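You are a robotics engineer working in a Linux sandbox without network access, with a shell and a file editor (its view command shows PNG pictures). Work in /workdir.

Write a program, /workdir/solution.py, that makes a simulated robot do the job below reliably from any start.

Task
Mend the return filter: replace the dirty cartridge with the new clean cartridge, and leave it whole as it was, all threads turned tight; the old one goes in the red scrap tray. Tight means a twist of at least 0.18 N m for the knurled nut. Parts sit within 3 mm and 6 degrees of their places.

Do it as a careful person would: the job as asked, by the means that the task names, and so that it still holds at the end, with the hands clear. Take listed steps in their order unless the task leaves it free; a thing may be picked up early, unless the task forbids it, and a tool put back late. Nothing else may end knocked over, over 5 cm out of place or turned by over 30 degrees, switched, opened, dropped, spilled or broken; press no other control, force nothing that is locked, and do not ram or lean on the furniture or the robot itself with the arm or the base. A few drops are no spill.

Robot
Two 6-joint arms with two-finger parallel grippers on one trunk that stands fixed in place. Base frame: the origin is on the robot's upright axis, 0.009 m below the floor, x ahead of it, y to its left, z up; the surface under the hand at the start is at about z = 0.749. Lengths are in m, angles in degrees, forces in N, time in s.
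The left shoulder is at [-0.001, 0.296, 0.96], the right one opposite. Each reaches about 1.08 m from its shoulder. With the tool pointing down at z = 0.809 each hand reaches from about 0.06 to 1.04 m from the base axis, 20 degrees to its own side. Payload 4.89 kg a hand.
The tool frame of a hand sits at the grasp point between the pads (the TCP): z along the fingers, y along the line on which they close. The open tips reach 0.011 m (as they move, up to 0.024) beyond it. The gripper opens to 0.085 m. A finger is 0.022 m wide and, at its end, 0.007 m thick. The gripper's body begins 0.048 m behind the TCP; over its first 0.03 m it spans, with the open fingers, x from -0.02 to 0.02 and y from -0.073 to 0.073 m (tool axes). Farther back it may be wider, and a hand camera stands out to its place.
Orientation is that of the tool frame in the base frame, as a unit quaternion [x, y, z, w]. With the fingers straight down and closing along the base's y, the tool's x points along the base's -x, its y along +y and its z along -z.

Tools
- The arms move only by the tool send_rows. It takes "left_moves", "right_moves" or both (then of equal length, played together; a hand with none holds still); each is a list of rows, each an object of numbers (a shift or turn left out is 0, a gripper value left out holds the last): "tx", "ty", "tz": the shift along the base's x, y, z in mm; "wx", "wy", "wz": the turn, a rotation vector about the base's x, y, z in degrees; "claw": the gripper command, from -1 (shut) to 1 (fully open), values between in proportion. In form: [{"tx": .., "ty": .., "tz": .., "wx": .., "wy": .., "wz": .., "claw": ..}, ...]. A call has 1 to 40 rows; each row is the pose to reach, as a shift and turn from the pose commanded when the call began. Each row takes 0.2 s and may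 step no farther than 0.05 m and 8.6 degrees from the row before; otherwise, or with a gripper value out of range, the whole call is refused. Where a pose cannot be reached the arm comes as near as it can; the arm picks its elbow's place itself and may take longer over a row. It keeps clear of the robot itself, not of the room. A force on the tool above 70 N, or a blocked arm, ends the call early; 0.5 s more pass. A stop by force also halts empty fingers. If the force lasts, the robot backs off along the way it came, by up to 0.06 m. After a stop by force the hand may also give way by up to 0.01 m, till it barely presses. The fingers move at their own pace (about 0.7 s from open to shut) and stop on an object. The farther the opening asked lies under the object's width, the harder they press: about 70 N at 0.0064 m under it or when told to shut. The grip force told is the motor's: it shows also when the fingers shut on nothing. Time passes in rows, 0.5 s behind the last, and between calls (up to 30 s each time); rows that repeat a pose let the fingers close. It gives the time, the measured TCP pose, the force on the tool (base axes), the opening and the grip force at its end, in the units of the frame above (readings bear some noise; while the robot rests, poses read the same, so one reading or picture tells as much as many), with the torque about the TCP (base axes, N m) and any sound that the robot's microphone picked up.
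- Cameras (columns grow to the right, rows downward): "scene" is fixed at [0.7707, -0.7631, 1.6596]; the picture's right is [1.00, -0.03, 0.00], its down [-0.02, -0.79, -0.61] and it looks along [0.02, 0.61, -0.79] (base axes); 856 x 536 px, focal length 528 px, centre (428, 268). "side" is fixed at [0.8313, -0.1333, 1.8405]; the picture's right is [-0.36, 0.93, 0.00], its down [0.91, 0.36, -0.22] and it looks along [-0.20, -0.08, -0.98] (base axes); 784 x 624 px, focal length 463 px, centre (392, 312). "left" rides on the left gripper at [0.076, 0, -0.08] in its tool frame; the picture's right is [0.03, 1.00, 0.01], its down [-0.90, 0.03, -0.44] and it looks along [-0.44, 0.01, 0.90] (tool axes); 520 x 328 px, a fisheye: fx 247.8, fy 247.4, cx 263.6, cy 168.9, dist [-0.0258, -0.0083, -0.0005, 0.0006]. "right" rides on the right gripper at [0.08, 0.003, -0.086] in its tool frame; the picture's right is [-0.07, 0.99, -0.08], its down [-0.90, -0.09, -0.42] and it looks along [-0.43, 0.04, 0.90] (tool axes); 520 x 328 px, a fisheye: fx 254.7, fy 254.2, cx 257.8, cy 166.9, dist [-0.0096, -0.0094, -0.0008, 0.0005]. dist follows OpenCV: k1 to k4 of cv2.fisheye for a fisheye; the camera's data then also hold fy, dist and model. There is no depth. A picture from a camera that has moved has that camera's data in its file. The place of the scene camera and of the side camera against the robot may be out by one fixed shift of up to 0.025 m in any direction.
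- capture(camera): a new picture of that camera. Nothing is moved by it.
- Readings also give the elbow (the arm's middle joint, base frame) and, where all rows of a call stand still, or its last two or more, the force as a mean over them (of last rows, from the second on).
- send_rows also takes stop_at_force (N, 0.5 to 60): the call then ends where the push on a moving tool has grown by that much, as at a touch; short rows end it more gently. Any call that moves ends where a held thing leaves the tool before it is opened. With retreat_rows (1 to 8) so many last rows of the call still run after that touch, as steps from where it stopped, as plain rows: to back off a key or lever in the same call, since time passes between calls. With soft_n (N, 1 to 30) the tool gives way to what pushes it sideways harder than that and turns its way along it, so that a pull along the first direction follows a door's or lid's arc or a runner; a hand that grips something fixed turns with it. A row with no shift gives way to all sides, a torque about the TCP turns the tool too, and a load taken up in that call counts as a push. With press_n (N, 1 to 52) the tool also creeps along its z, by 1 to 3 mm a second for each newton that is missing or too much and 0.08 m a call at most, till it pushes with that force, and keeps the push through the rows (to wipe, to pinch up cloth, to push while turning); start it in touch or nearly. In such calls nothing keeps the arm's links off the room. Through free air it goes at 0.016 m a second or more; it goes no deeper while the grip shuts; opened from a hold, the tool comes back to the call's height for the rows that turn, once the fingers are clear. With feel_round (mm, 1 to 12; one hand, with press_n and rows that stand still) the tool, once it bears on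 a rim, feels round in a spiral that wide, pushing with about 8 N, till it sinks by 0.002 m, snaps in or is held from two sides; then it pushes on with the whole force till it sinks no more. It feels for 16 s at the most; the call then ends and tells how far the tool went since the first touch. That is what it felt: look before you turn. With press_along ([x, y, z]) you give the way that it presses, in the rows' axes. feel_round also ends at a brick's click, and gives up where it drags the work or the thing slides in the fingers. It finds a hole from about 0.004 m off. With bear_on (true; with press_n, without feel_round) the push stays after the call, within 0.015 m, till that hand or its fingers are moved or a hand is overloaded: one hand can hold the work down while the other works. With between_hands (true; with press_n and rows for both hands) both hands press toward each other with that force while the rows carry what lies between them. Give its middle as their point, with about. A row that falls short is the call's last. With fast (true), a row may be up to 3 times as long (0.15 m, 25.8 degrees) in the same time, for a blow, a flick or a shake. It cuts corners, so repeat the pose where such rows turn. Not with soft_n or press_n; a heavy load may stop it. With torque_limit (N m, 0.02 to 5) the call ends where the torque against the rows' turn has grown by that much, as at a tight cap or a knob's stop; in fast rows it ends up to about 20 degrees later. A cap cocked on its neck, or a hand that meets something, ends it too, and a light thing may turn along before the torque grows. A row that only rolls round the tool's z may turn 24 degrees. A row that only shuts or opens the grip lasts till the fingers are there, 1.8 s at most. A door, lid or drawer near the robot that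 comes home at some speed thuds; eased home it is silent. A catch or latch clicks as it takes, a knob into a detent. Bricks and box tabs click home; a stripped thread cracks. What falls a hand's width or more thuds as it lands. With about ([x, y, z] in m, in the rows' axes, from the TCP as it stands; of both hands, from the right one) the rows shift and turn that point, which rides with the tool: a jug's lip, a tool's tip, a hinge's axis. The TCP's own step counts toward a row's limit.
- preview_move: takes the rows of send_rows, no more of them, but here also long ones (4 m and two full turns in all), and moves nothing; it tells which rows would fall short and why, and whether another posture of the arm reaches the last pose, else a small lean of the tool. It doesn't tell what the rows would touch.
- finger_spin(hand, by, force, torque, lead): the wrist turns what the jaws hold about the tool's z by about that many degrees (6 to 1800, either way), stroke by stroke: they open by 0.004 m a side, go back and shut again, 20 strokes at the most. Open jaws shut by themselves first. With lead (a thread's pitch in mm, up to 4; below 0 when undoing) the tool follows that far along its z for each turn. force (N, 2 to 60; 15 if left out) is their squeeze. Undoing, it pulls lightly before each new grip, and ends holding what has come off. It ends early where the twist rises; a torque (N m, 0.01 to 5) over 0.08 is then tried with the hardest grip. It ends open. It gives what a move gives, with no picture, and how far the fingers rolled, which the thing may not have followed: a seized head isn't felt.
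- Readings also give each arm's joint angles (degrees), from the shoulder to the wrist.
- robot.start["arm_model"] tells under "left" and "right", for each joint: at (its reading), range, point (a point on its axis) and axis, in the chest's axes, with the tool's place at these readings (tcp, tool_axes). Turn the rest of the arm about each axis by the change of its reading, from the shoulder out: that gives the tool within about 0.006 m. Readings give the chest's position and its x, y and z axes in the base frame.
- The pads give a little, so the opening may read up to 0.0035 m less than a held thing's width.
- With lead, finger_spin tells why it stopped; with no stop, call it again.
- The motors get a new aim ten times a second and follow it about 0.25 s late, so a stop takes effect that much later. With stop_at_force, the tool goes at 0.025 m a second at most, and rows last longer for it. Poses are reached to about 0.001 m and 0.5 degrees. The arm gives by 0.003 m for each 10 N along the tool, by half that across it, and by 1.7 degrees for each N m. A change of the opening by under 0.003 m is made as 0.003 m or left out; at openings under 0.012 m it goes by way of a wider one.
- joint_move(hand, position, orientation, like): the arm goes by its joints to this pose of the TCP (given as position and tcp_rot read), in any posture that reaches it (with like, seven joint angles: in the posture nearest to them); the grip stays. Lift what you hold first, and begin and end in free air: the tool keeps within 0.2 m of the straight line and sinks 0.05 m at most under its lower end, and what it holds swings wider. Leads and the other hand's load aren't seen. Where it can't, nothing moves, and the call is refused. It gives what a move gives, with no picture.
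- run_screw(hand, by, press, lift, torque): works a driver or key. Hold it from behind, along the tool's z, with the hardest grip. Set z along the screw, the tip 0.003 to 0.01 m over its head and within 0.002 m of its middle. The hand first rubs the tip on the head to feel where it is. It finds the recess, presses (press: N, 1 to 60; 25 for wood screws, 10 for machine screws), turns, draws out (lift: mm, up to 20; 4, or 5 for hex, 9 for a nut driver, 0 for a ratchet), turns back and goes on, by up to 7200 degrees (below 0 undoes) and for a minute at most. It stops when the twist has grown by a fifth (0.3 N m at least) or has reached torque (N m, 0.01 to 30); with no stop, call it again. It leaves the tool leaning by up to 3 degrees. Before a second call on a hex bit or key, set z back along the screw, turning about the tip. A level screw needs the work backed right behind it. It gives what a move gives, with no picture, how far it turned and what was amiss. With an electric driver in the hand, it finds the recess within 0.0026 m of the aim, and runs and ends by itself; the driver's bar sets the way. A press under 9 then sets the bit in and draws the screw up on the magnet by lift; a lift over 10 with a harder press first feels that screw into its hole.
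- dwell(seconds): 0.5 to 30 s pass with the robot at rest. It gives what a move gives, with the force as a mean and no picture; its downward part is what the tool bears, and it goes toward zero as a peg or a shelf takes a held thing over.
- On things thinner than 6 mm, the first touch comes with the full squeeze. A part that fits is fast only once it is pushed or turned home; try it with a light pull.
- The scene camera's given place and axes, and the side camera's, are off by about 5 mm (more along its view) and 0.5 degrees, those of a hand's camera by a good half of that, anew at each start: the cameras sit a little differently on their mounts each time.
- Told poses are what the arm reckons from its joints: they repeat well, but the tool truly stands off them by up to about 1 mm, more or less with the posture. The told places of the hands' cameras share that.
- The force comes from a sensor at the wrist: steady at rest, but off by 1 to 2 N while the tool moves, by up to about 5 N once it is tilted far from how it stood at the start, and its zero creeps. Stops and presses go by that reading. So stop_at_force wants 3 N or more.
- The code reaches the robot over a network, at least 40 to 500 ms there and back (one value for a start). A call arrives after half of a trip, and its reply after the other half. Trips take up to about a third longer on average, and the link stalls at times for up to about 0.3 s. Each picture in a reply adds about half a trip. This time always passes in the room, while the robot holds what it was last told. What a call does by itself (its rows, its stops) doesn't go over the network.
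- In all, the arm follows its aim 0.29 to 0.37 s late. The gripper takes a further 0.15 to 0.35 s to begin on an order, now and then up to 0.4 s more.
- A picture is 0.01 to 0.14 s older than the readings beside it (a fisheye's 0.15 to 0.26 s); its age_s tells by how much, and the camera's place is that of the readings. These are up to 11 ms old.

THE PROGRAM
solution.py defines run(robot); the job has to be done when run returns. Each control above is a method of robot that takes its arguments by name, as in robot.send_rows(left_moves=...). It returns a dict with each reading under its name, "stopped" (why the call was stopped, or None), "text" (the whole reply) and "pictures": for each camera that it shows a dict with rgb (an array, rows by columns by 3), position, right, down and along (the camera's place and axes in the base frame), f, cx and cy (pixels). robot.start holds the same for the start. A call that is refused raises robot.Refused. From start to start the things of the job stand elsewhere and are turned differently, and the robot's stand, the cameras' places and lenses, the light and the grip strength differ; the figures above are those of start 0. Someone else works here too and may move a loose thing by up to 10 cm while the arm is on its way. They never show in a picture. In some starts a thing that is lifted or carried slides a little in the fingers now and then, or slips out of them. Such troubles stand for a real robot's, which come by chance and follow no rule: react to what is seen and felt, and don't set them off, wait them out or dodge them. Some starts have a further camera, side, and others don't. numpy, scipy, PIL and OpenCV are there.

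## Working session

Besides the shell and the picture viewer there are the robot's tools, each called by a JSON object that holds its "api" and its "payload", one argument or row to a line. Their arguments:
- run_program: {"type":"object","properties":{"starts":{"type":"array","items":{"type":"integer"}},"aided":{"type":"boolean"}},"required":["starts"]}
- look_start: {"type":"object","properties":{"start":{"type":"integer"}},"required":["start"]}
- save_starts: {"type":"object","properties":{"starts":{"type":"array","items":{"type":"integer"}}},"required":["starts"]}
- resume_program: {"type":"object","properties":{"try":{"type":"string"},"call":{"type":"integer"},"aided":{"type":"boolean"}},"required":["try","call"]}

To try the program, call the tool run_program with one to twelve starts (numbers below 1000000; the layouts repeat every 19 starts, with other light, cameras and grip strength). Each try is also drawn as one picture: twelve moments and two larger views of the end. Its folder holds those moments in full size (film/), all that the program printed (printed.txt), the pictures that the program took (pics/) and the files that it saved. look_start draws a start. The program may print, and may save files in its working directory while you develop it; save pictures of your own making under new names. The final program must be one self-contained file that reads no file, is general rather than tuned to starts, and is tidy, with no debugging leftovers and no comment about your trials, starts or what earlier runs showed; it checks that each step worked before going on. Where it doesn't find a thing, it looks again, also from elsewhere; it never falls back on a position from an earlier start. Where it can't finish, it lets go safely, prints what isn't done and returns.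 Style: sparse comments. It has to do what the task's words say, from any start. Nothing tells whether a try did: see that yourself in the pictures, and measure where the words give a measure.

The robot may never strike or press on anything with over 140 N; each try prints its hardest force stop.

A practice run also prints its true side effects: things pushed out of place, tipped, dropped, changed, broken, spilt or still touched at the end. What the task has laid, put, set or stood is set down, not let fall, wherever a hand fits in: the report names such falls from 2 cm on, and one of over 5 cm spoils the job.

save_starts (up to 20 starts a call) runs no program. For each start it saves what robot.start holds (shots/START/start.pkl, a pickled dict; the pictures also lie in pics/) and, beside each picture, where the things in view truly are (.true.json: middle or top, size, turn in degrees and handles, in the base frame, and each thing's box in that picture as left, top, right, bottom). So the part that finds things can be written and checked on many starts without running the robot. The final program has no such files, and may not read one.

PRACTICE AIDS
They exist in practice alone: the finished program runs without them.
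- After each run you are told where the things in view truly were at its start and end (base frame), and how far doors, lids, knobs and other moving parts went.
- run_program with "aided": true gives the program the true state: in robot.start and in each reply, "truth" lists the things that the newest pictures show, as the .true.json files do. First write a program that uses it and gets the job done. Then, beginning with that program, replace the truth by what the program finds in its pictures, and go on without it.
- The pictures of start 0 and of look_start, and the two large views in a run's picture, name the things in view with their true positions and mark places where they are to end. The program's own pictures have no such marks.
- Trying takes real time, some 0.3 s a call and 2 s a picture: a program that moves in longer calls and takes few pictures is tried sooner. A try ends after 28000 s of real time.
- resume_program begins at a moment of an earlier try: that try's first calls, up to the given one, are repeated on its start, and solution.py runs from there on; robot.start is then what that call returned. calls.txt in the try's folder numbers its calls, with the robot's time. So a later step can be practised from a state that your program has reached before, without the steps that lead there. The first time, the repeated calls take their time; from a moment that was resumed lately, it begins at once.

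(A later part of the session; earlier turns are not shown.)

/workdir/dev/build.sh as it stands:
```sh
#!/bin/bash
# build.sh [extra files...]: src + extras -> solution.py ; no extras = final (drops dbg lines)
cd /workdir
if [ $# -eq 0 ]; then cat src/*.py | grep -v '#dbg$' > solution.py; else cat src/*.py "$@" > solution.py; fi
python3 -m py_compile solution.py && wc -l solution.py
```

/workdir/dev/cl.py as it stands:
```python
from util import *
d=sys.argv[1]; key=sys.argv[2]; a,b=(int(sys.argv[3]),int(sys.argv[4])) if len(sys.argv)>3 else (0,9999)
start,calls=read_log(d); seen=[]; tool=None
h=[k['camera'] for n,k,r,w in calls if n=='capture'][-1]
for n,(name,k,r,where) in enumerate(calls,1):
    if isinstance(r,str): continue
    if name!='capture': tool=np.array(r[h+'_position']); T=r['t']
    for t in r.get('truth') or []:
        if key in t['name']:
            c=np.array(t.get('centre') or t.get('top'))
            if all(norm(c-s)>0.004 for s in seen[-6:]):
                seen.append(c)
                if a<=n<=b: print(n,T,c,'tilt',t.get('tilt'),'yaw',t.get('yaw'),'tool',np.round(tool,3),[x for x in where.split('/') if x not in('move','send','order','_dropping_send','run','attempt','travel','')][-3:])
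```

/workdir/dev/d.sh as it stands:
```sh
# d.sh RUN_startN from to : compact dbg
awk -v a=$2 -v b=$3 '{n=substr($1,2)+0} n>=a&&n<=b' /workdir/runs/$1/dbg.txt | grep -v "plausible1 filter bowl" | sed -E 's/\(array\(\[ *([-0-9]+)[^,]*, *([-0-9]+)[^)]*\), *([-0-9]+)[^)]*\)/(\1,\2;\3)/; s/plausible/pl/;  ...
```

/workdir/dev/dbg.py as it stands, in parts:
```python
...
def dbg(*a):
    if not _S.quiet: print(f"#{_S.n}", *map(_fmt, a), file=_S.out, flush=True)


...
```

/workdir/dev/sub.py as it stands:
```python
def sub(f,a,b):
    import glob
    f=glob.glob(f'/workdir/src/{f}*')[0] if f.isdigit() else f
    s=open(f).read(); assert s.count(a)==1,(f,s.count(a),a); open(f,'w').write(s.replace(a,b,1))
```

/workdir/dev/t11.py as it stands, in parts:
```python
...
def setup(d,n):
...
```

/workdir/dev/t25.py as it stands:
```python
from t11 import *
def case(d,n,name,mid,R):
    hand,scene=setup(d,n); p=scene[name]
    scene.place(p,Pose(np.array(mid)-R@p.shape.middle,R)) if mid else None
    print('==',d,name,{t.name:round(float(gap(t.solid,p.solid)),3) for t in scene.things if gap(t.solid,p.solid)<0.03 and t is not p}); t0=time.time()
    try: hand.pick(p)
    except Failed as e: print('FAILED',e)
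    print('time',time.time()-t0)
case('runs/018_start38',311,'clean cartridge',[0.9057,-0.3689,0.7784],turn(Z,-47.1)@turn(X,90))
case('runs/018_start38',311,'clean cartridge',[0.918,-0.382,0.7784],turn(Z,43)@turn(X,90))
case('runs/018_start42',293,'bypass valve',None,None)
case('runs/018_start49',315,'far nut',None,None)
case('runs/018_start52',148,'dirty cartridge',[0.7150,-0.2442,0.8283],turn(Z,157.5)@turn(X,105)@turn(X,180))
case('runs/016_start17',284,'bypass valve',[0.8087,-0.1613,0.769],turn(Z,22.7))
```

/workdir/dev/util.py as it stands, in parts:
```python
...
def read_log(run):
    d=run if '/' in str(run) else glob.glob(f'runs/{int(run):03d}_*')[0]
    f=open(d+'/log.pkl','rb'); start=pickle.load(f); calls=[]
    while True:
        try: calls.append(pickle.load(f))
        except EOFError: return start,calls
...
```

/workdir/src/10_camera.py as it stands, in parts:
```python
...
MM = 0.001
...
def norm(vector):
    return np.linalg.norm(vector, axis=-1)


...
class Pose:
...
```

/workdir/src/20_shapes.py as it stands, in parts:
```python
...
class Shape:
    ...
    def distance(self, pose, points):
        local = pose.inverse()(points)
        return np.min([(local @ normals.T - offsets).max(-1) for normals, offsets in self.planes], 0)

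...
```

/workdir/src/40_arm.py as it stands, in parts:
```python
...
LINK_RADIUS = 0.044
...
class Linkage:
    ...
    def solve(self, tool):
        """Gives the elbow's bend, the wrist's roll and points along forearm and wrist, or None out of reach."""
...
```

{"api": "resume_program", "payload": {
  "try": "019_start61",
  "call": 147,
  "aided": true
}}

```text
start 61: the program ran to its end; ended at 1111 s after 180 calls; force stops 0; side effects: rf nut1 was dropped, not set down; picture: runs/021_start61/film.png
truly, at the start (base frame, m): clean cartridge middle [0.898, 0.125, 0.776], turned 4.0 degrees; filter cover middle [0.702, 0.062, 0.835], turned 4.0 degrees; knurled nut middle [0.637, 0.058, 0.819], turned 4.0 degrees; knurled nut middle [0.766, 0.067, 0.821], turned -142.0 degrees; red scrap tray top [1.05, 0.105, 0.746], turned 4.0 degrees; filter bowl middle [0.702, 0.062, 0.781], turned 4.0 degrees
truly, at the end (base frame, m): clean cartridge middle [0.702, 0.062, 0.794], turned -127.0 degrees; bypass valve middle [0.832, 0.152, 0.755], turned -9.0 degrees; filter cover middle [0.552, 0.152, 0.774], turned 34.0 degrees; knurled nut middle [0.552, 0.073, 0.75], turned -46.0 degrees; knurled nut middle [0.816, 0.086, 0.75], turned -50.0 degrees; dirty cartridge middle [1.051, 0.105, 0.781], turned 0.0 degrees; red scrap tray top [1.05, 0.105, 0.746], turned 4.0 degrees; filter bowl middle [0.702, 0.062, 0.781], turned 4.0 degrees; return filter board middle [0.855, 0.163, 0.738], turned 4.0 degrees; degreaser spray bottle middle [0.908, -0.174, 0.869], turned -73.0 degrees
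Trying again: something is in the way of the clean cartridge.
cpu 26.258920623
```

```bash
cd /workdir/dev && grep -E "plausible. far|SETBACK|lowered" ../runs/020_start64/dbg.txt | sed -E 's/plausible/pl/; s/ true yaw/ T/' | cut -c1-140; echo; bash d.sh 021_start61 1 60 150 | grep -v "fits\|free"; python3 cl.py runs/020_start64 nut | tail -12 | cut -c1-160
```

```text
#11 pl3 far nut [1.0014 -0.0033 0.7468] yaw 45.5 tilt 90 0.5376 [0.87 0.0013] | err [-0.6  0.7 -0.2] T 45.0 tilt 90
#18 pl3 far nut [0.8186 -0.1007 0.7570] yaw -154.0 tilt 135 0.03337 [0 1] | err [ 98.6  13.3 -60. ] T -151.0 tilt 0
#25 pl3 far nut [0.7868 -0.1269 0.7710] yaw -0.4 tilt 166 0.3533 [0.007 0] | err [ 66.8 -12.9 -46. ] T -151.0 tilt 0
#32 pl3 far nut [0.8179 -0.2676 0.7548] yaw 142.6 tilt 90 0.4845 [0 0.19] | err [  97.9 -153.6  -62.2] T -151.0 tilt 0
#41 pl3 far nut [1.1817 0.0173 0.7468] yaw -136.9 tilt 90 0.3672 [0.35 0] | err [179.7  21.3  -0.2] T 45.0 tilt 90
#48 pl3 far nut [1.1029 -0.0618 0.7465] yaw 129.9 tilt 118 0.4047 [0.27 0] | err [100.9 -57.8  -0.5] T 45.0 tilt 90
#57 pl3 far nut [1.0581 -0.0223 0.7456] yaw 131.3 tilt 135 0.4412 [0.38 0] | err [ 56.1 -18.3  -1.4] T 45.0 tilt 90
#64 pl3 far nut [0.8566 0.3636 0.7587] yaw 139.5 tilt 135 0.2283 [0.079 0] | err [-145.4  367.6   11.7] T 45.0 tilt 90
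#73 pl3 far nut [1.1291 0.0258 0.7416] yaw 165.7 tilt 133 0.2833 [0.26 0] | err [127.1  29.8  -5.4] T 45.0 tilt 90
#85 pl3 far nut [1.1638 -0.1131 0.7350] yaw 136.7 tilt 124 0.3952 [0.16 0] | err [ 161.8 -109.1  -12. ] T 45.0 tilt 90
#92 pl3 far nut [1.1381 -0.0146 0.7468] yaw -133.7 tilt 90 0.3511 [0.55 0] | err [136.1 -10.6  -0.2] T 45.0 tilt 90
#94 pl1 far nut [1.0018 -0.0032 0.7468] yaw 46.1 tilt 90 0.7123 [0.89 0] | err [-0.2  0.8 -0.2] T 45.0 tilt 90
#101 SETBACK the far nut slipped out of the fingers
#111 pl3 far nut [1.0031 -0.0306 0.7508] yaw 0.0 tilt 180 0.7228 [0.48 0.17] | err [-0.9  0.4 -0.2] T 119.0 tilt 180
#113 pl1 far nut [1.0030 -0.0308 0.7508] yaw 0.0 tilt 180 0.6219 [0.53 0.27] | err [-1.   0.2 -0.2] T 119.0 tilt 180
#121 lowered far nut [0.28 -0.24 -0.63] (array([-30.3333, -52.5389,   0.    ]), 150.0) risk 0.022
#133 pl3 far nut [0.7170 0.0357 0.7548] yaw 58.6 tilt 90 0.6096 [0.64 0.27] | err [-1.   0.7 -0.2] T -121.0 tilt 90
#135 pl1 far nut [0.7170 0.0353 0.7548] yaw 58.7 tilt 90 0.7312 [0.42 0.57] | err [-1.   0.3 -0.2] T -121.0 tilt 90
#145 lowered far nut [0.25 -0.58 -0.83] (array([-33.9136, -55.4515,   0.    ]), 148.55041895070391) risk 0.022
#157 pl3 far nut [0.7177 0.0371 0.7508] yaw 0.0 tilt 0 0.5949 [0.79 0.21] | err [-0.3  0.1 -0.2] T -111.0 tilt 0
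#164 pl3 far nut [0.7876 -0.1268 0.7610] yaw 0.0 tilt 0 0.4936 [0.048 0] | err [ 67.6 -12.8 -56. ] T -151.0 tilt 0
#171 pl3 far nut [0.8180 -0.2679 0.7548] yaw 142.3 tilt 90 0.4874 [0 0.19] | err [  98.  -153.9  -62.2] T -151.0 tilt 0
#181 pl3 far nut [1.1349 -0.0173 0.7468] yaw -137.1 tilt 90 0.3614 [0.51 0] | err [416.9 -54.3  -4.2] T -111.0 tilt 0
#190 pl3 far nut [0.5446 0.4935 0.7431] yaw -79.1 tilt 88 0.5271 [0.47 0.52] | err [-173.4  456.5   -7.9] T -111.0 tilt 0
#199 pl3 far nut [1.1826 0.0215 0.7468] yaw 40.5 tilt 90 0.3757 [0.34 0] | err [464.6 -15.5  -4.2] T -111.0 tilt 0
#206 pl3 far nut [1.1901 -0.1407 0.7480] yaw 141.4 tilt 122 0.4149 [0.29 0] | err [470.1 -26.7 -69. ] T -151.0 tilt 0
#216 pl3 far nut [0.4503 0.1844 0.7473] yaw -6.6 tilt 125 0.1341 [0.71 0] | err [-267.7  147.4   -3.7] T -111.0 tilt 0
#225 pl3 far nut [1.0627 -0.0235 0.7463] yaw 149.6 tilt 144 0.3315 [0.46 0] | err [344.7 -60.5  -4.7] T -111.0 tilt 0
#227 pl1 far nut [0.7177 0.0371 0.7508] yaw 59.0 tilt 0 0 [0 1] | err [34.7 74.1 -0.2] T -110.0 tilt 0
#233 SETBACK the far nut did not come between the fingers
#242 pl3 far nut [0.6748 -0.0528 0.7508] yaw 0.0 tilt 0 0.5902 [0.79 0.21] | err [-0.2  0.2 -0.2] T -110.0 tilt 0
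#249 pl3 far nut [0.6887 0.0081 0.7560] yaw 0.0 tilt 180 0 [0 1] | err [13.7 61.1  5. ] T -110.0 tilt 0
#256 pl3 far nut [0.7874 -0.1268 0.7610] yaw 0.0 tilt 0 0.4609 [0.041 0] | err [ 67.4 -12.8 -56. ] T -151.0 tilt 0
#263 pl3 far nut [0.8179 -0.2676 0.7548] yaw 142.2 tilt 90 0.5038 [0 0.19] | err [  97.9 -153.6  -62.2] T -151.0 tilt 0
#274 pl3 far nut [1.1878 -0.1378 0.7390] yaw 138.0 tilt 119 0.4049 [0.14 0] | err [467.8 -23.8 -78. ] T -151.0 tilt 0
#283 pl3 far nut [0.5436 0.4975 0.7401] yaw -80.4 tilt 86 0.5325 [0.46 0.53] | err [-131.4  550.5  -10.9] T -110.0 tilt 0
#292 pl3 far nut [1.1036 -0.0647 0.7452] yaw 133.0 tilt 111 0.3831 [0.15 0] | err [383.6  49.3 -71.8] T -151.0 tilt 0
#299 pl3 far nut [1.1800 0.0216 0.7468] yaw 35.6 tilt 90 0.3312 [0.31 0] | err [460.  135.6 -70.2] T -151.0 tilt 0
#309 pl3 far nut [0.6117 -0.4514 0.7387] yaw -59.1 tilt 134 0.1324 [0.56 0] | err [-108.3 -337.4  -78.3] T -151.0 tilt 0
#318 pl3 far nut [1.1554 -0.1055 0.7338] yaw -42.3 tilt 119 0.4716 [0.15 0] | err [435.4   8.5 -83.2] T -151.0 tilt 0
#320 pl1 far nut [0.6750 -0.0521 0.7508] yaw 59.0 tilt 0 0.6922 [0.77 0.23] | err [-0.   0.9 -0.2] T -110.0 tilt 0
#329 lowered far nut [0.51 -0.66 0.44] (array([ 0., -0.,  0.]), 85.79758832258149) risk 0.002
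#339 pl1 far nut [0.8154 -0.1916 0.8235] yaw -39.6 tilt 0 0.8096 [0.73 0.1] | err [-0.6  1.4  0.5] T 163.0 tilt 0
#354 pl1 far nut [0.8157 -0.1918 0.8164] yaw -39.6 tilt 0 0.7946 [0.74 0.082] | err [-0.3  1.2 -0.6] T -66.0 tilt 0

#1 ===== fit clean cartridge
#9 rise -2.97
#9 pl3 clean cartridge [0.7017 0.0627 0.7910] yaw 3.8 tilt 0 0.1973 [0.053 0] | err [-217.3 -261.3   27. ] T 48.0 tilt 90
#18 pl3 clean cartridge [0.9193 0.3239 0.7633] yaw -132.3 tilt 90 0.6203 [0.85 0.038] | err [ 0.3 -0.1 -0.7] T 48.0 tilt 90
#18 regrasp 90 90 0.068
#20 pl1 clean cartridge [0.9193 0.3242 0.7633] yaw -132.5 tilt 90 0.5571 [0.87 0.018] | err [ 0.3  0.2 -0.7] T 48.0 tilt 90
#23 round clean cartridge [-0.34 -0.094 -0.68] (40,-36;-132) risk 0.092
#24 take clean cartridge 0.0684 0.034 0.076 [-0.00034 0.034 0.014]
#27 held clean cartridge [0.9122 0.0924 0.7830] yaw -132.3 tilt 90 0.5502 0.5529 [-0.63 -0.0033 0.45] | err [ 0.2  0.4 -1. ] T 48.0 tilt 90
#29    reply t 724.9 stop_at_force:4 [0.9046 0.0881 0.7889] w 0.0684 F [0.7, -2.8, -4.4] : the arm was blocked (forearm on something outside)
#29    text ['the left forearm leant on something, up to 70 N', 'hardest press of base, trunk or arm so far: 69 N']
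#29 lowered clean cartridge [0.42 4.1 17] (40,-36;-132) risk 0.015
#30    text ['hardest press of base, trunk or arm so far: 69 N']
#30 SETBACK something is in the way of the clean cartridge
#31    text ['hardest press of base, trunk or arm so far: 69 N']
#32    text ['hardest press of base, trunk or arm so far: 69 N']
#33    text ['hardest press of base, trunk or arm so far: 69 N']
#34 held clean cartridge [0.6716 0.2329 0.7843] yaw -42.5 tilt 90 0.4574 0.452 [0.59 -0.0012 -0.42] | err [-0.4 -0.1  0.3] T 137.0 tilt 90
#35    text ['hardest press of base, trunk or arm so far: 69 N']
#36    text ['hardest press of base, trunk or arm so far: 69 N']
#36 lowered clean cartridge [-0.23 -0.16 0.2] (36,40;-42) risk 0
#37    text ['hardest press of base, trunk or arm so far: 69 N']
#38    text ['hardest press of base, trunk or arm so far: 69 N']
#39    text ['hardest press of base, trunk or arm so far: 69 N']
#40    text ['hardest press of base, trunk or arm so far: 69 N']
#42    text ['hardest press of base, trunk or arm so far: 69 N']
#44    text ['hardest press of base, trunk or arm so far: 69 N']
#45    text ['hardest press of base, trunk or arm so far: 69 N']
#47    text ['hardest press of base, trunk or arm so far: 69 N']
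#48 tray 1050 105.5 137.5 132.4 3.814 0.9775
#49    text ['hardest press of base, trunk or arm so far: 69 N']
#51    text ['hardest press of base, trunk or arm so far: 69 N']
#52    text ['hardest press of base, trunk or arm so far: 69 N']
#54    text ['hardest press of base, trunk or arm so far: 69 N']
#55    text ['hardest press of base, trunk or arm so far: 69 N']
#56 rise -3.296
#56 pl3 near nut [0.6371 0.0586 0.8155] yaw 3.8 tilt 0 0.1913 [0.047 0.097] | err [ 85.1 -14.4  65.5] T -46.0 tilt 0
#57    text ['hardest press of base, trunk or arm so far: 69 N']
#59    text ['hardest press of base, trunk or arm so far: 69 N']
142 1468.8 [0.718 0.037 0.772] tilt 1 yaw -111.0 tool [0.704 0.046 0.785] ['rearrange', 'park', 'hover']
144 1470.2 [0.718 0.037 0.763] tilt 0 yaw -111.0 tool [0.704 0.046 0.776] ['rearrange', 'park', 'set_down']
145 1472.4 [0.719 0.037 0.751] tilt 0 yaw -111.0 tool [0.704 0.045 0.764] ['set_down', 'lower', 'feel']
226 1673.2 [ 0.684 -0.034  0.751] tilt 0 yaw -111.0 tool [0.718 0.037 0.826] ['screw_on', 'pick', 'reach_round']
227 1673.2 [ 0.72  -0.114  0.817] tilt 0 yaw -151.0 tool [0.718 0.037 0.826] ['reach_round', 'regard', 'look']
228 1675.0 [ 0.675 -0.053  0.751] tilt 0 yaw -110.0 tool [0.718 0.037 0.787] ['pick', 'reach_round', 'settle']
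325 1910.1 [ 0.676 -0.053  0.786] tilt 0 yaw -110.0 tool [ 0.675 -0.052  0.811] ['pick', 'take', 'feel']
326 1919.3 [ 0.817 -0.193  0.849] tilt 0 yaw 22.0 tool [ 0.817 -0.193  0.874] ['start_thread', 'insert', 'hover']
328 1920.9 [ 0.816 -0.192  0.829] tilt 0 yaw 22.0 tool [ 0.815 -0.192  0.854] ['start_thread', 'insert', 'settle']
329 1922.3 [ 0.816 -0.193  0.824] tilt 0 yaw 22.0 tool [ 0.816 -0.193  0.849] ['insert', 'lower', 'feel']
348 2022.6 [ 0.816 -0.193  0.82 ] tilt 0 yaw -117.0 tool [ 0.816 -0.193  0.842] ['screw_on', 'spin_nut', 'spin']
349 2024.1 [ 0.72  -0.114  0.817] tilt 0 yaw -151.0 tool [ 0.815 -0.192  0.842] ['screw_on', 'spin_nut', 'settle']
```

```bash
cd /workdir/dev && cat > t29.py <<'E'
from t11 import *
hand,scene=setup('runs/019_start61',147)
start,calls=read_log('runs/021_start61'); r=calls[28][2]
tool=Pose(r['left_position'],Rotation.from_quat(r['left_tcp_rot']).as_matrix())
b,roll,pts=hand.linkage.solve(tool); print(b,roll,r['left_elbow'],r['left_joint angles'],'board',scene.board.z)
print(pts[[0,5,9,11,12,23,24,35,36,47]])
for t in scene.things: d=t.shape.distance(t.pose,pts); print(t.name,t.middle,round(d.min(),3),d.argmin())
print('right',r['right_position'],r['right_elbow'])
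print(vars(hand.linkage))
E
python3 t29.py; cd ..; python3 - <<'E'
import re,glob,numpy as np
L={"nut":(0.48,0.15,0.35),"valve":(0.45,0.15,0.35),"cartridge":(0.42,0.1,0.3),"cover":(0.48,0.15,0.2)}
good={k:[] for k in L}; bad={k:[] for k in L}
for f in sorted(glob.glob('runs/0[12]*/dbg.txt')):
    if int(f[5:8]) not in (16,18,19,20,21): continue
    for l in open(f):
        m=re.search(r'plausible3 (.*?) \[.*tilt \d+ ([-\d.e]+) \[(\S+) (\S+)\] \| err \[(.*?)\]',l)
        if not m: continue
        k=m[1].split()[-1]
        if k not in L: continue
        s,c,g=map(float,m.group(2,3,4)); e=np.linalg.norm([float(x) for x in m[5].split()])
        if e<8: good[k].append(round(s,2))
        elif s>L[k][0] and c>=L[k][1] and g<L[k][2]: bad[k].append((round(s,2),c,g,round(e),f[5:-8],l.split()[0]))
for k in L: print(k,len(good[k]),sorted(good[k])[:16],'\n  bad',bad[k])
E
```

```text
44.30550597697408 -118.43406416280312 [0.4281, 0.241, 1.075] [24.9, 74.3, 0.0, 44.3, 142.3, 141.2, -118.4] board 0.74212
[[ 0.4281  0.2414  1.0751]
 [ 0.57    0.1755  0.9898]
 [ 0.6835  0.1228  0.9216]
 [ 0.7403  0.0964  0.8875]
 [ 0.7571  0.1327  0.8875]
 [ 0.6868 -0.0188  0.8875]
 [ 0.666  -0.0091  0.8774]
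 [ 0.778  -0.0612  0.9318]
 [ 0.7586 -0.0693  0.9392]
 [ 0.8545  0.034   0.8405]]
filter bowl [0.7017 0.0626 0.7808] 0.068 11
scrap tray [1.0503 0.1053 0.7571] 0.131 47
clean cartridge [0.734  0.0735 0.8748] -0.016 16
near nut [0.5516 0.073  0.7505] 0.128 24
far nut [0.816  0.0861 0.7505] 0.082 47
cover [0.5517 0.1526 0.7739] 0.118 9
bypass valve [0.8324 0.1524 0.7549] 0.101 47
dirty cartridge [1.053  0.1056 0.7802] 0.189 47
right [0.4196, -0.4197, 1.1987] [-0.076, -0.3578, 1.3581]
{'base': array([0.06  , 0.4201, 0.96  ]), 'fore_side': np.float64(-0.006990719999999971), 'wrist_side': np.float64(-0.13403489999999998), 'upper': np.float64(0.4249648467909191), 'fore': np.float64(0.3920347687269675), 'knuckle': np.float64(0.09992308000000004), 'hand': np.float64(0.24210823629796982)}
nut 82 [0.54, 0.59, 0.59, 0.6, 0.6, 0.6, 0.61, 0.62, 0.62, 0.63, 0.64, 0.64, 0.65, 0.65, 0.65, 0.66] 
  bad []
valve 44 [0.59, 0.62, 0.63, 0.63, 0.63, 0.64, 0.66, 0.67, 0.67, 0.67, 0.68, 0.68, 0.69, 0.69, 0.69, 0.69] 
  bad []
cartridge 87 [0.44, 0.51, 0.52, 0.53, 0.57, 0.57, 0.57, 0.58, 0.58, 0.59, 0.59, 0.6, 0.6, 0.6, 0.6, 0.61] 
  bad []
cover 30 [0.66, 0.69, 0.71, 0.71, 0.73, 0.73, 0.73, 0.76, 0.76, 0.76, 0.78, 0.78, 0.78, 0.79, 0.79, 0.79] 
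  bad [(0.56, 0.3, 0.043, 147, '016_start13', '#108'), (0.56, 0.51, 0.043, 134, '016_start16', '#309'), (0.56, 0.56, 0.018, 95, '016_start26', '#259'), (0.49, 0.48, 0.035, 168, '016_start29', '#466'), (0.53, 0.54, 0.043, 149, '016_start30', '#400'), (0.57, 0.45, 0.036, 146, '018_start41', '#103'), (0.58, 0.62, 0.059, 176, '018_start42', '#129'), (0.54, 0.59, 0.042, 109, '018_start47', '#302'), (0.6, 0.58, 0.039, 154, '018_start48', '#103'), (0.58, 0.59, 0.027, 115, '019_start59', '#200'), (0.55, 0.6, 0.028, 128, '019_start64', '#206'), (0.57, 0.63, 0.014, 104, '019_start66', '#178')]
```

```bash
cd /workdir/dev && cat > t29.py <<'E'
from util import *
start,calls=read_log('runs/021_start61')
for n in (25,27,28,29):
    r=calls[n][2]; print(n+1,calls[n][3][-40:],r['left_position'],r['left_ft_force'],r['stopped'],[l for l in r['text'].split('\n') if 'lean' in l or 'press' in l])
    print('   ',{k:round(v,1) for k,v in calls[n][1]['left_moves'][-1].items()})
E
python3 t29.py; ls ../runs/021_start61/film | head -30; grep -B1 -E "^#(200|178|206) plausible3 cover" ../runs/019_start{59,66,64}/dbg.txt | grep rise
```

```text
26 e/park/hover/travel/move/move/send/order [0.9044, 0.0839, 0.7923] [-0.3, -2.9, -4.6] None []
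    {'tx': 12.0, 'ty': -210.5, 'tz': 0.4, 'wx': -0.1, 'wy': -0.1, 'wz': 0.1}
28 range/park/set_down/move/move/send/order [0.9045, 0.0844, 0.7844] [-0.3, -2.5, -3.7] None []
    {'tx': -0.2, 'ty': 0.1, 'tz': -8.4, 'wx': 0.2, 'wy': 0.2, 'wz': 0.0}
29 ange/park/set_down/lower/feel/send/order [0.9046, 0.0881, 0.7889] [0.7, -2.8, -4.4] stopped in row 10 (left hand): the arm was blocked (forearm on something outside); the commanded pose is now the measured one ['the left forearm leant on something, up to 70 N', 'hardest press of base, trunk or arm so far: 69 N']
    {'tx': -0.0, 'ty': -0.0, 'tz': -20.5, 'wx': 0.0, 'wy': 0.0, 'wz': 0.0}
30 range/park/set_down/move/move/send/order [0.9047, 0.0885, 0.809] [0.0, -3.0, -4.1] None ['hardest press of base, trunk or arm so far: 69 N']
    {'tx': 0.0, 'ty': 0.0, 'tz': 20.0, 'wx': -0.0, 'wy': 0.0, 'wz': -0.0}
00_0s.png
01_21s.png
02_48s.png
03_71s.png
04_100s.png
05_248s.png
06_469s.png
07_555s.png
08_688s.png
09_809s.png
10_999s.png
11_1111s.png
../runs/019_start59/dbg.txt-#200 rise -6.731
../runs/019_start66/dbg.txt-#178 rise -6.182
../runs/019_start64/dbg.txt-#206 rise -6.825
```

View /workdir/runs/021_start61/film.png

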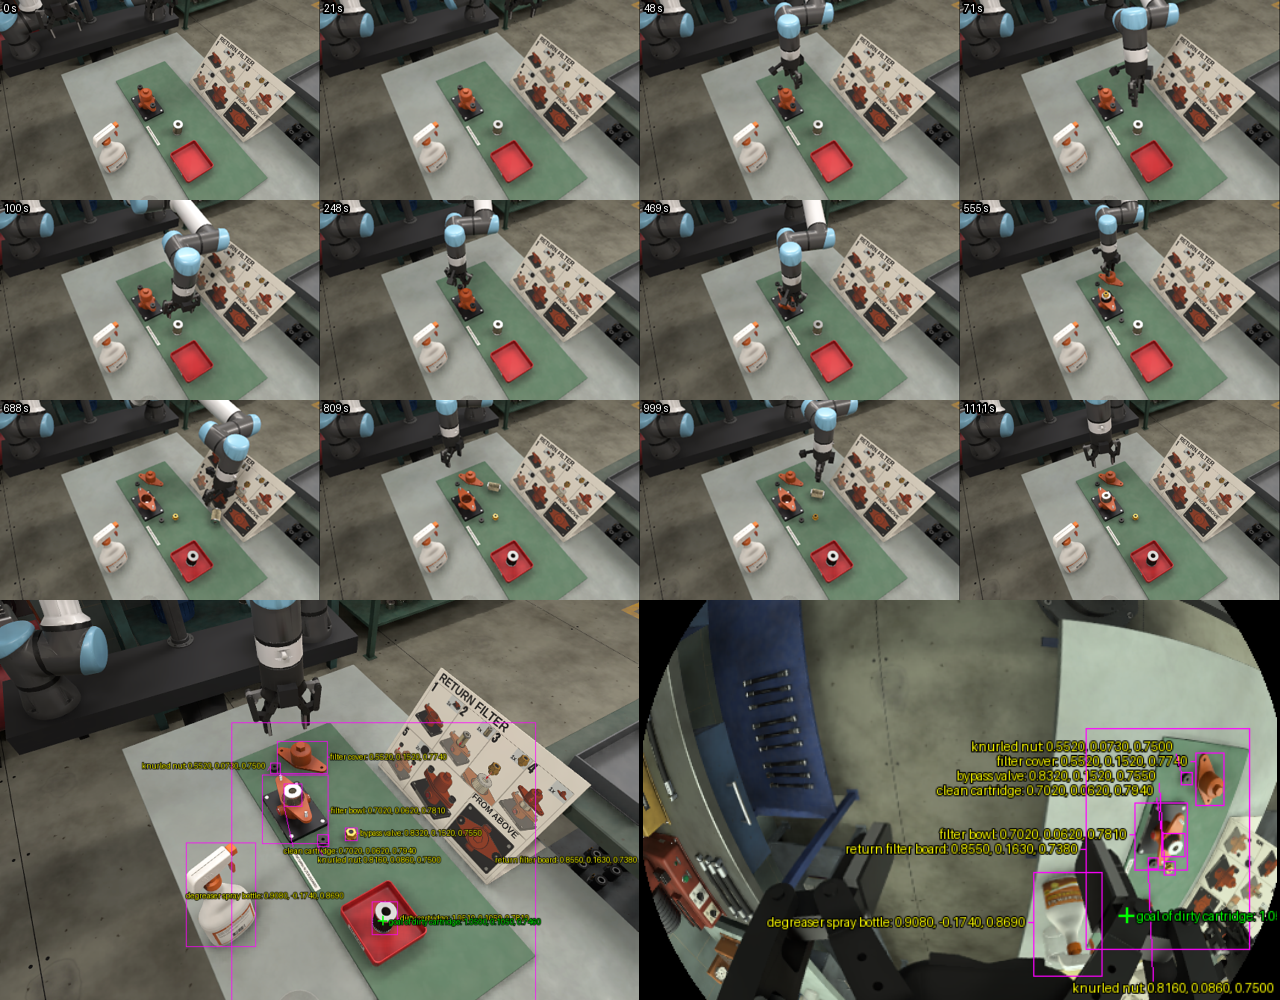

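```bash
cd /workdir/dev && for x in 016_start13:108 016_start16:309 016_start26:259 016_start29:466 016_start30:400 018_start41:103 018_start42:129 018_start47:302 018_start48:103; do grep -c "^#${x#*:} rise" ../runs/${x%:*}/dbg.txt; done | tr '\n' ' '; python3 - <<'E'
from sub import sub
sub('50','return np.min(apart) - LINK_RADIUS - 5 * MM','return np.min(apart) - LINK_RADIUS - 0.015')
sub('60','[0])[0] + 0.12:','[0])[0] + 0.08:')
E
cat t11.sh; bash t11.sh 1 | cut -c1-170; python3 t25.py | grep -E "==|FAILED|time" | cut -c1-140
```

```text
1 1 1 1 1 1 1 1 1 timeout 550 python3 t11.py $1 2>&1 | grep -v " take \(near\|byp\|cle\|cov\)" | sed -E 's/\[[^]]*\] \(array\(\[ *([-0-9]+)[^,]*, *([-0-9]+).*risk (.*)/(\1,\2;\3)/; s/^#[0-9]+ //; s/(r)ound [a-z ]+|(l)owered [a-z ]+/\1\2/; s/regrasp/|/' | tr '\n' ' ' | sed 's/== runs.013_/\n/g'

start2 near nut 180 [ 0.23 -0.05  0.  ] 94 | 180 90 0.025 r(50,-24;0.022) l(-30,14;0) | 90 0 0.025 r(50,-24;0.022) l(-30,14;0) r(-0,0;0.017) time 6.3 
start2 near nut 90 [-0.025  0.048  0.   ] -108 | 90 90 0.025 r(-12,4;0.001) l(10,8;0.006) | 90 0 0.025 r(-28,-25;0.01) l(-49,16;0.007) r(-0,-0;0.017) time 4.8 
start2 bypass valve 101 [0.014 0.092 0.   ] -152 | 101 54 0.029 r(0,-0;0.009) l(40,21;0.016) | 54 0 0.029 r(-28,-15;0.013) l(19,10;0.006) r(0,0;0.002) time 4.3 
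start2 bypass valve 54 [0.151 0.088 0.   ] -80 | 54 54 0.029 r(-13,-2;0.015) l(-10,-8;0.006) | 54 0 0.029 r(24,20;0.011) l(-16,-13;0.004) r(0,-0;0) time 4.7 
start2 bypass valve 180 [0.165 0.006 0.   ] 29 | 180 101 0.029 r(52,-1;0.022) l(-22,-12;0.01) | 101 54 0.029 r(24,13;0.008) l(-16,-9;0.009) | 54 0 0.029 r(28,15;0.011) l(
start2 clean cartridge 90 [-0.045  0.163  0.   ] -17 | 90 90 0.04 r(-3,-12;0.007) l(-12,3;0.013) | 90 0 0.042 r(53,-16;0.022) l(-32,-7;0.015) r(0,-0;0.013) time 5.0 
start2 cover 95 [0.044 0.243 0.   ] 11 | 95 95 0.072 r(5,-27;0.063) l(-27,-5;0.015) | 95 95 0.055 r(13,2;0.012) l(-4,-12;0.009) | 95 0 0.055 r(-12,-35;0.017) l(-43,-37;0.
start11 near nut 180 [0.14  0.089 0.   ] -104 | 180 180 0.025 r(-13,-0;0) l(-13,-0;0) | 180 90 0.025 r(15,-25;0) l(-29,-53;0.022) | 90 0 0.025 r(12,21;0.011) l(-55,-33;0.
start11 near nut 90 [-0.086  0.239  0.   ] 10 | 90 90 0.017 r(-3,-0;0.06) l(-1,-3;0.005) | 90 0 0.025 r(-23,8;0) l(-50,-41;0.022) r(0,-0;0.009) time 3.5 
start11 bypass valve 101 [-0.104  0.118  0.   ] 96 | 101 101 0.03 r(13,1;0.012) l(13,1;0.002) | 101 54 0.03 r(-18,-1;0) l(16,-23;0.004) | 54 0 0.03 r(-3,4;0) l(-39,-28;0.
start11 bypass valve 54 [0.095 0.221 0.   ] -170 | 54 54 0.032 r(33,5;0.017) l(21,-26;0.002) | 54 0 0.03 r(-18,-15;0.006) l(19,-22;0) r(0,0;0) time 3.9 
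start11 bypass valve 180 [0.107 0.198 0.   ] -68 | 180 101 0.03 r(32,-24;0.013) l(-4,-37;0) | 101 54 0.03 r(0,0;0) l(-28,-36;0.007) | 54 0 0.03 r(3,4;0) l(-29,-38;0) r(-1
start11 clean cartridge 90 [0.054 0.164 0.   ] 93 | 90 90 0.041 r(-13,-0;0) l(-13,-0;0) | 90 0 0.041 r(-29,-1;0) l(-50,-33;0.012) r(0,-0;0.01) time 3.7 
start11 cover 95 [-0.073  0.181  0.   ] -167 | 95 0 0.056 r(7,-33;0.019) l(17,58;0) r(0,-0;0) time 3.0 
start4 near nut 180 [-0.117  0.199  0.   ] -21 | 180 90 0.025 r(51,8;0) l(-37,-5;0.024) | 90 0 0.025 r(51,8;0) l(-35,13;0.018) r(-0,-0;0) time 4.6 
start4 near nut 90 [ 0.184 -0.001  0.   ] 169 | 90 90 0.027 r(7,-22;0) l(23,-4;0) | 90 0 0.025 r(25,-22;0) l(-53,-18;0.022) r(0,-0;0) time 5.9 
start4 bypass valve 101 [0.106 0.182 0.   ] -13 | 101 101 0.032 r(16,17;0.018) l(23,-5;0.002) | 101 54 0.029 r(26,8;0) l(14,-13;0.004) | 54 0 0.029 r(8,-7;0.027) l(-61,-1
start4 bypass valve 54 [-0.09   0.069  0.   ] -103 | 54 54 0.03 r(-3,-0;0.001) l(-3,-0;0.02) | 54 0 0.029 r(39,-9;0) l(12,3;0.008) r(0,-0;0.019) time 4.2 
start4 bypass valve 180 [0.119 0.222 0.   ] -81 | 180 101 0.029 r(52,-5;0.009) l(25,-2;0) | 101 54 0.029 r(17,-1;0.001) l(-59,-26;0.022) | 54 0 0.029 r(29,13;0) l(21,-2;0
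start4 clean cartridge 90 [0.204 0.131 0.   ] -152 | 90 0 0.041 r(15,-29;0.012) l(47,-30;0) r(-0,-0;0) time 2.9 
start4 cover 95 [-0.125  0.189  0.   ] -151 | 95 0 0.055 r(27,-49;0.022) l(32,-19;0) r(-0,-0;0.013) time 4.3 
== runs/018_start38 clean cartridge {'scrap tray': 0.012}
time 5.697099685668945
== runs/018_start38 clean cartridge {'scrap tray': -0.014}
time 6.198741674423218
== runs/018_start42 bypass valve {'cover': -0.0}
time 11.461390495300293
== runs/018_start49 far nut {}
time 51.94505000114441
== runs/018_start52 dirty cartridge {'filter bowl': -0.004}
time 2.7373900413513184
== runs/016_start17 bypass valve {'filter bowl': 0.001, 'clean cartridge': 0.017}
time 4.617968320846558
```

```bash
cd /workdir && bash dev/build.sh && python3 dev/lint.py; cp -r src bak/src_022; cp solution.py bak/solution_022_final.py; grep -nE "dbg|open\(|pickle|truth|print\(|#" solution.py | cut -c1-170; awk 'length>120' solution.py | wc -l; sed -n 1,60p solution.py
```

```text
1683 solution.py
unused def run
0 triple blanks; False
314:# The parts' drawings in mm; their true size is measured as one common factor.
720:# Things beside the board are taken to rise to this height across a verge of this width.
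774:# The least turn about its axis after which a thing is the same again; round things have none.
776:# The tilts, about its own x, at which a thing can rest.
778:# Roughly how many square mm a thing covers.
780:# What a fit has to show: the least edge support and share of the thing's colour, and the greatest share of green.
999:            # A nut with its collar up shows all the edges of an upright one, and more.
1105:                print(f"Looking again: {why}.")
1109:# For each part in mm: its width in the fingers, the tips' height over its foot, the play before they shut,
1110:# and how far it slides along its seat.
1113:# The round band by which a fallen part is taken: its width, foot and top in mm.
1115:# The tilts at which a part may be put down on its way back to upright.
1118:# Beyond these leans the wrist or the camera would meet the board.
1532:                print(f"Trying again: {setback}.")
1681:        print(f"Stopped: {why}. Not done: {undone}.")
0
"""Changes the return filter's cartridge, guided by one hand's camera and by touch.

Scene keeps track of the parts by fitting their drawings to pictures, Hand finds, takes and puts them,
and Job runs the steps, repeating any that did not work.
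"""
from contextlib import suppress
from functools import lru_cache, partial
from itertools import islice, product

import cv2
import numpy as np
from scipy.optimize import least_squares
from scipy.spatial.transform import Rotation

X, Y, Z = np.eye(3)
MM = 0.001


class Failed(Exception):
    """A step cannot be finished."""


class Setback(Exception):
    """A step went wrong in a way that another attempt may mend."""


def turn(axis, degrees):
    return cv2.Rodrigues(np.asarray(axis) * np.radians(degrees))[0]


def rotvec(matrix):
    return Rotation.from_matrix(matrix).as_rotvec(degrees=True)


def heading(degrees):
    return np.array([np.cos(np.radians(degrees)), np.sin(np.radians(degrees)), 0.0])


def bearing(vector):
    return float(np.degrees(np.arctan2(vector[1], vector[0])))


def wrap(angle, period=360.0):
    return (angle + period / 2) % period - period / 2


def norm(vector):
    return np.linalg.norm(vector, axis=-1)


def at_height(point, z):
    return np.array([point[0], point[1], z])


def cheapest_first(options):
    return sorted((option for option in options if option[0] < np.inf), key=lambda option: option[0])


class Pose:
    def __init__(self, p, R=None):
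```

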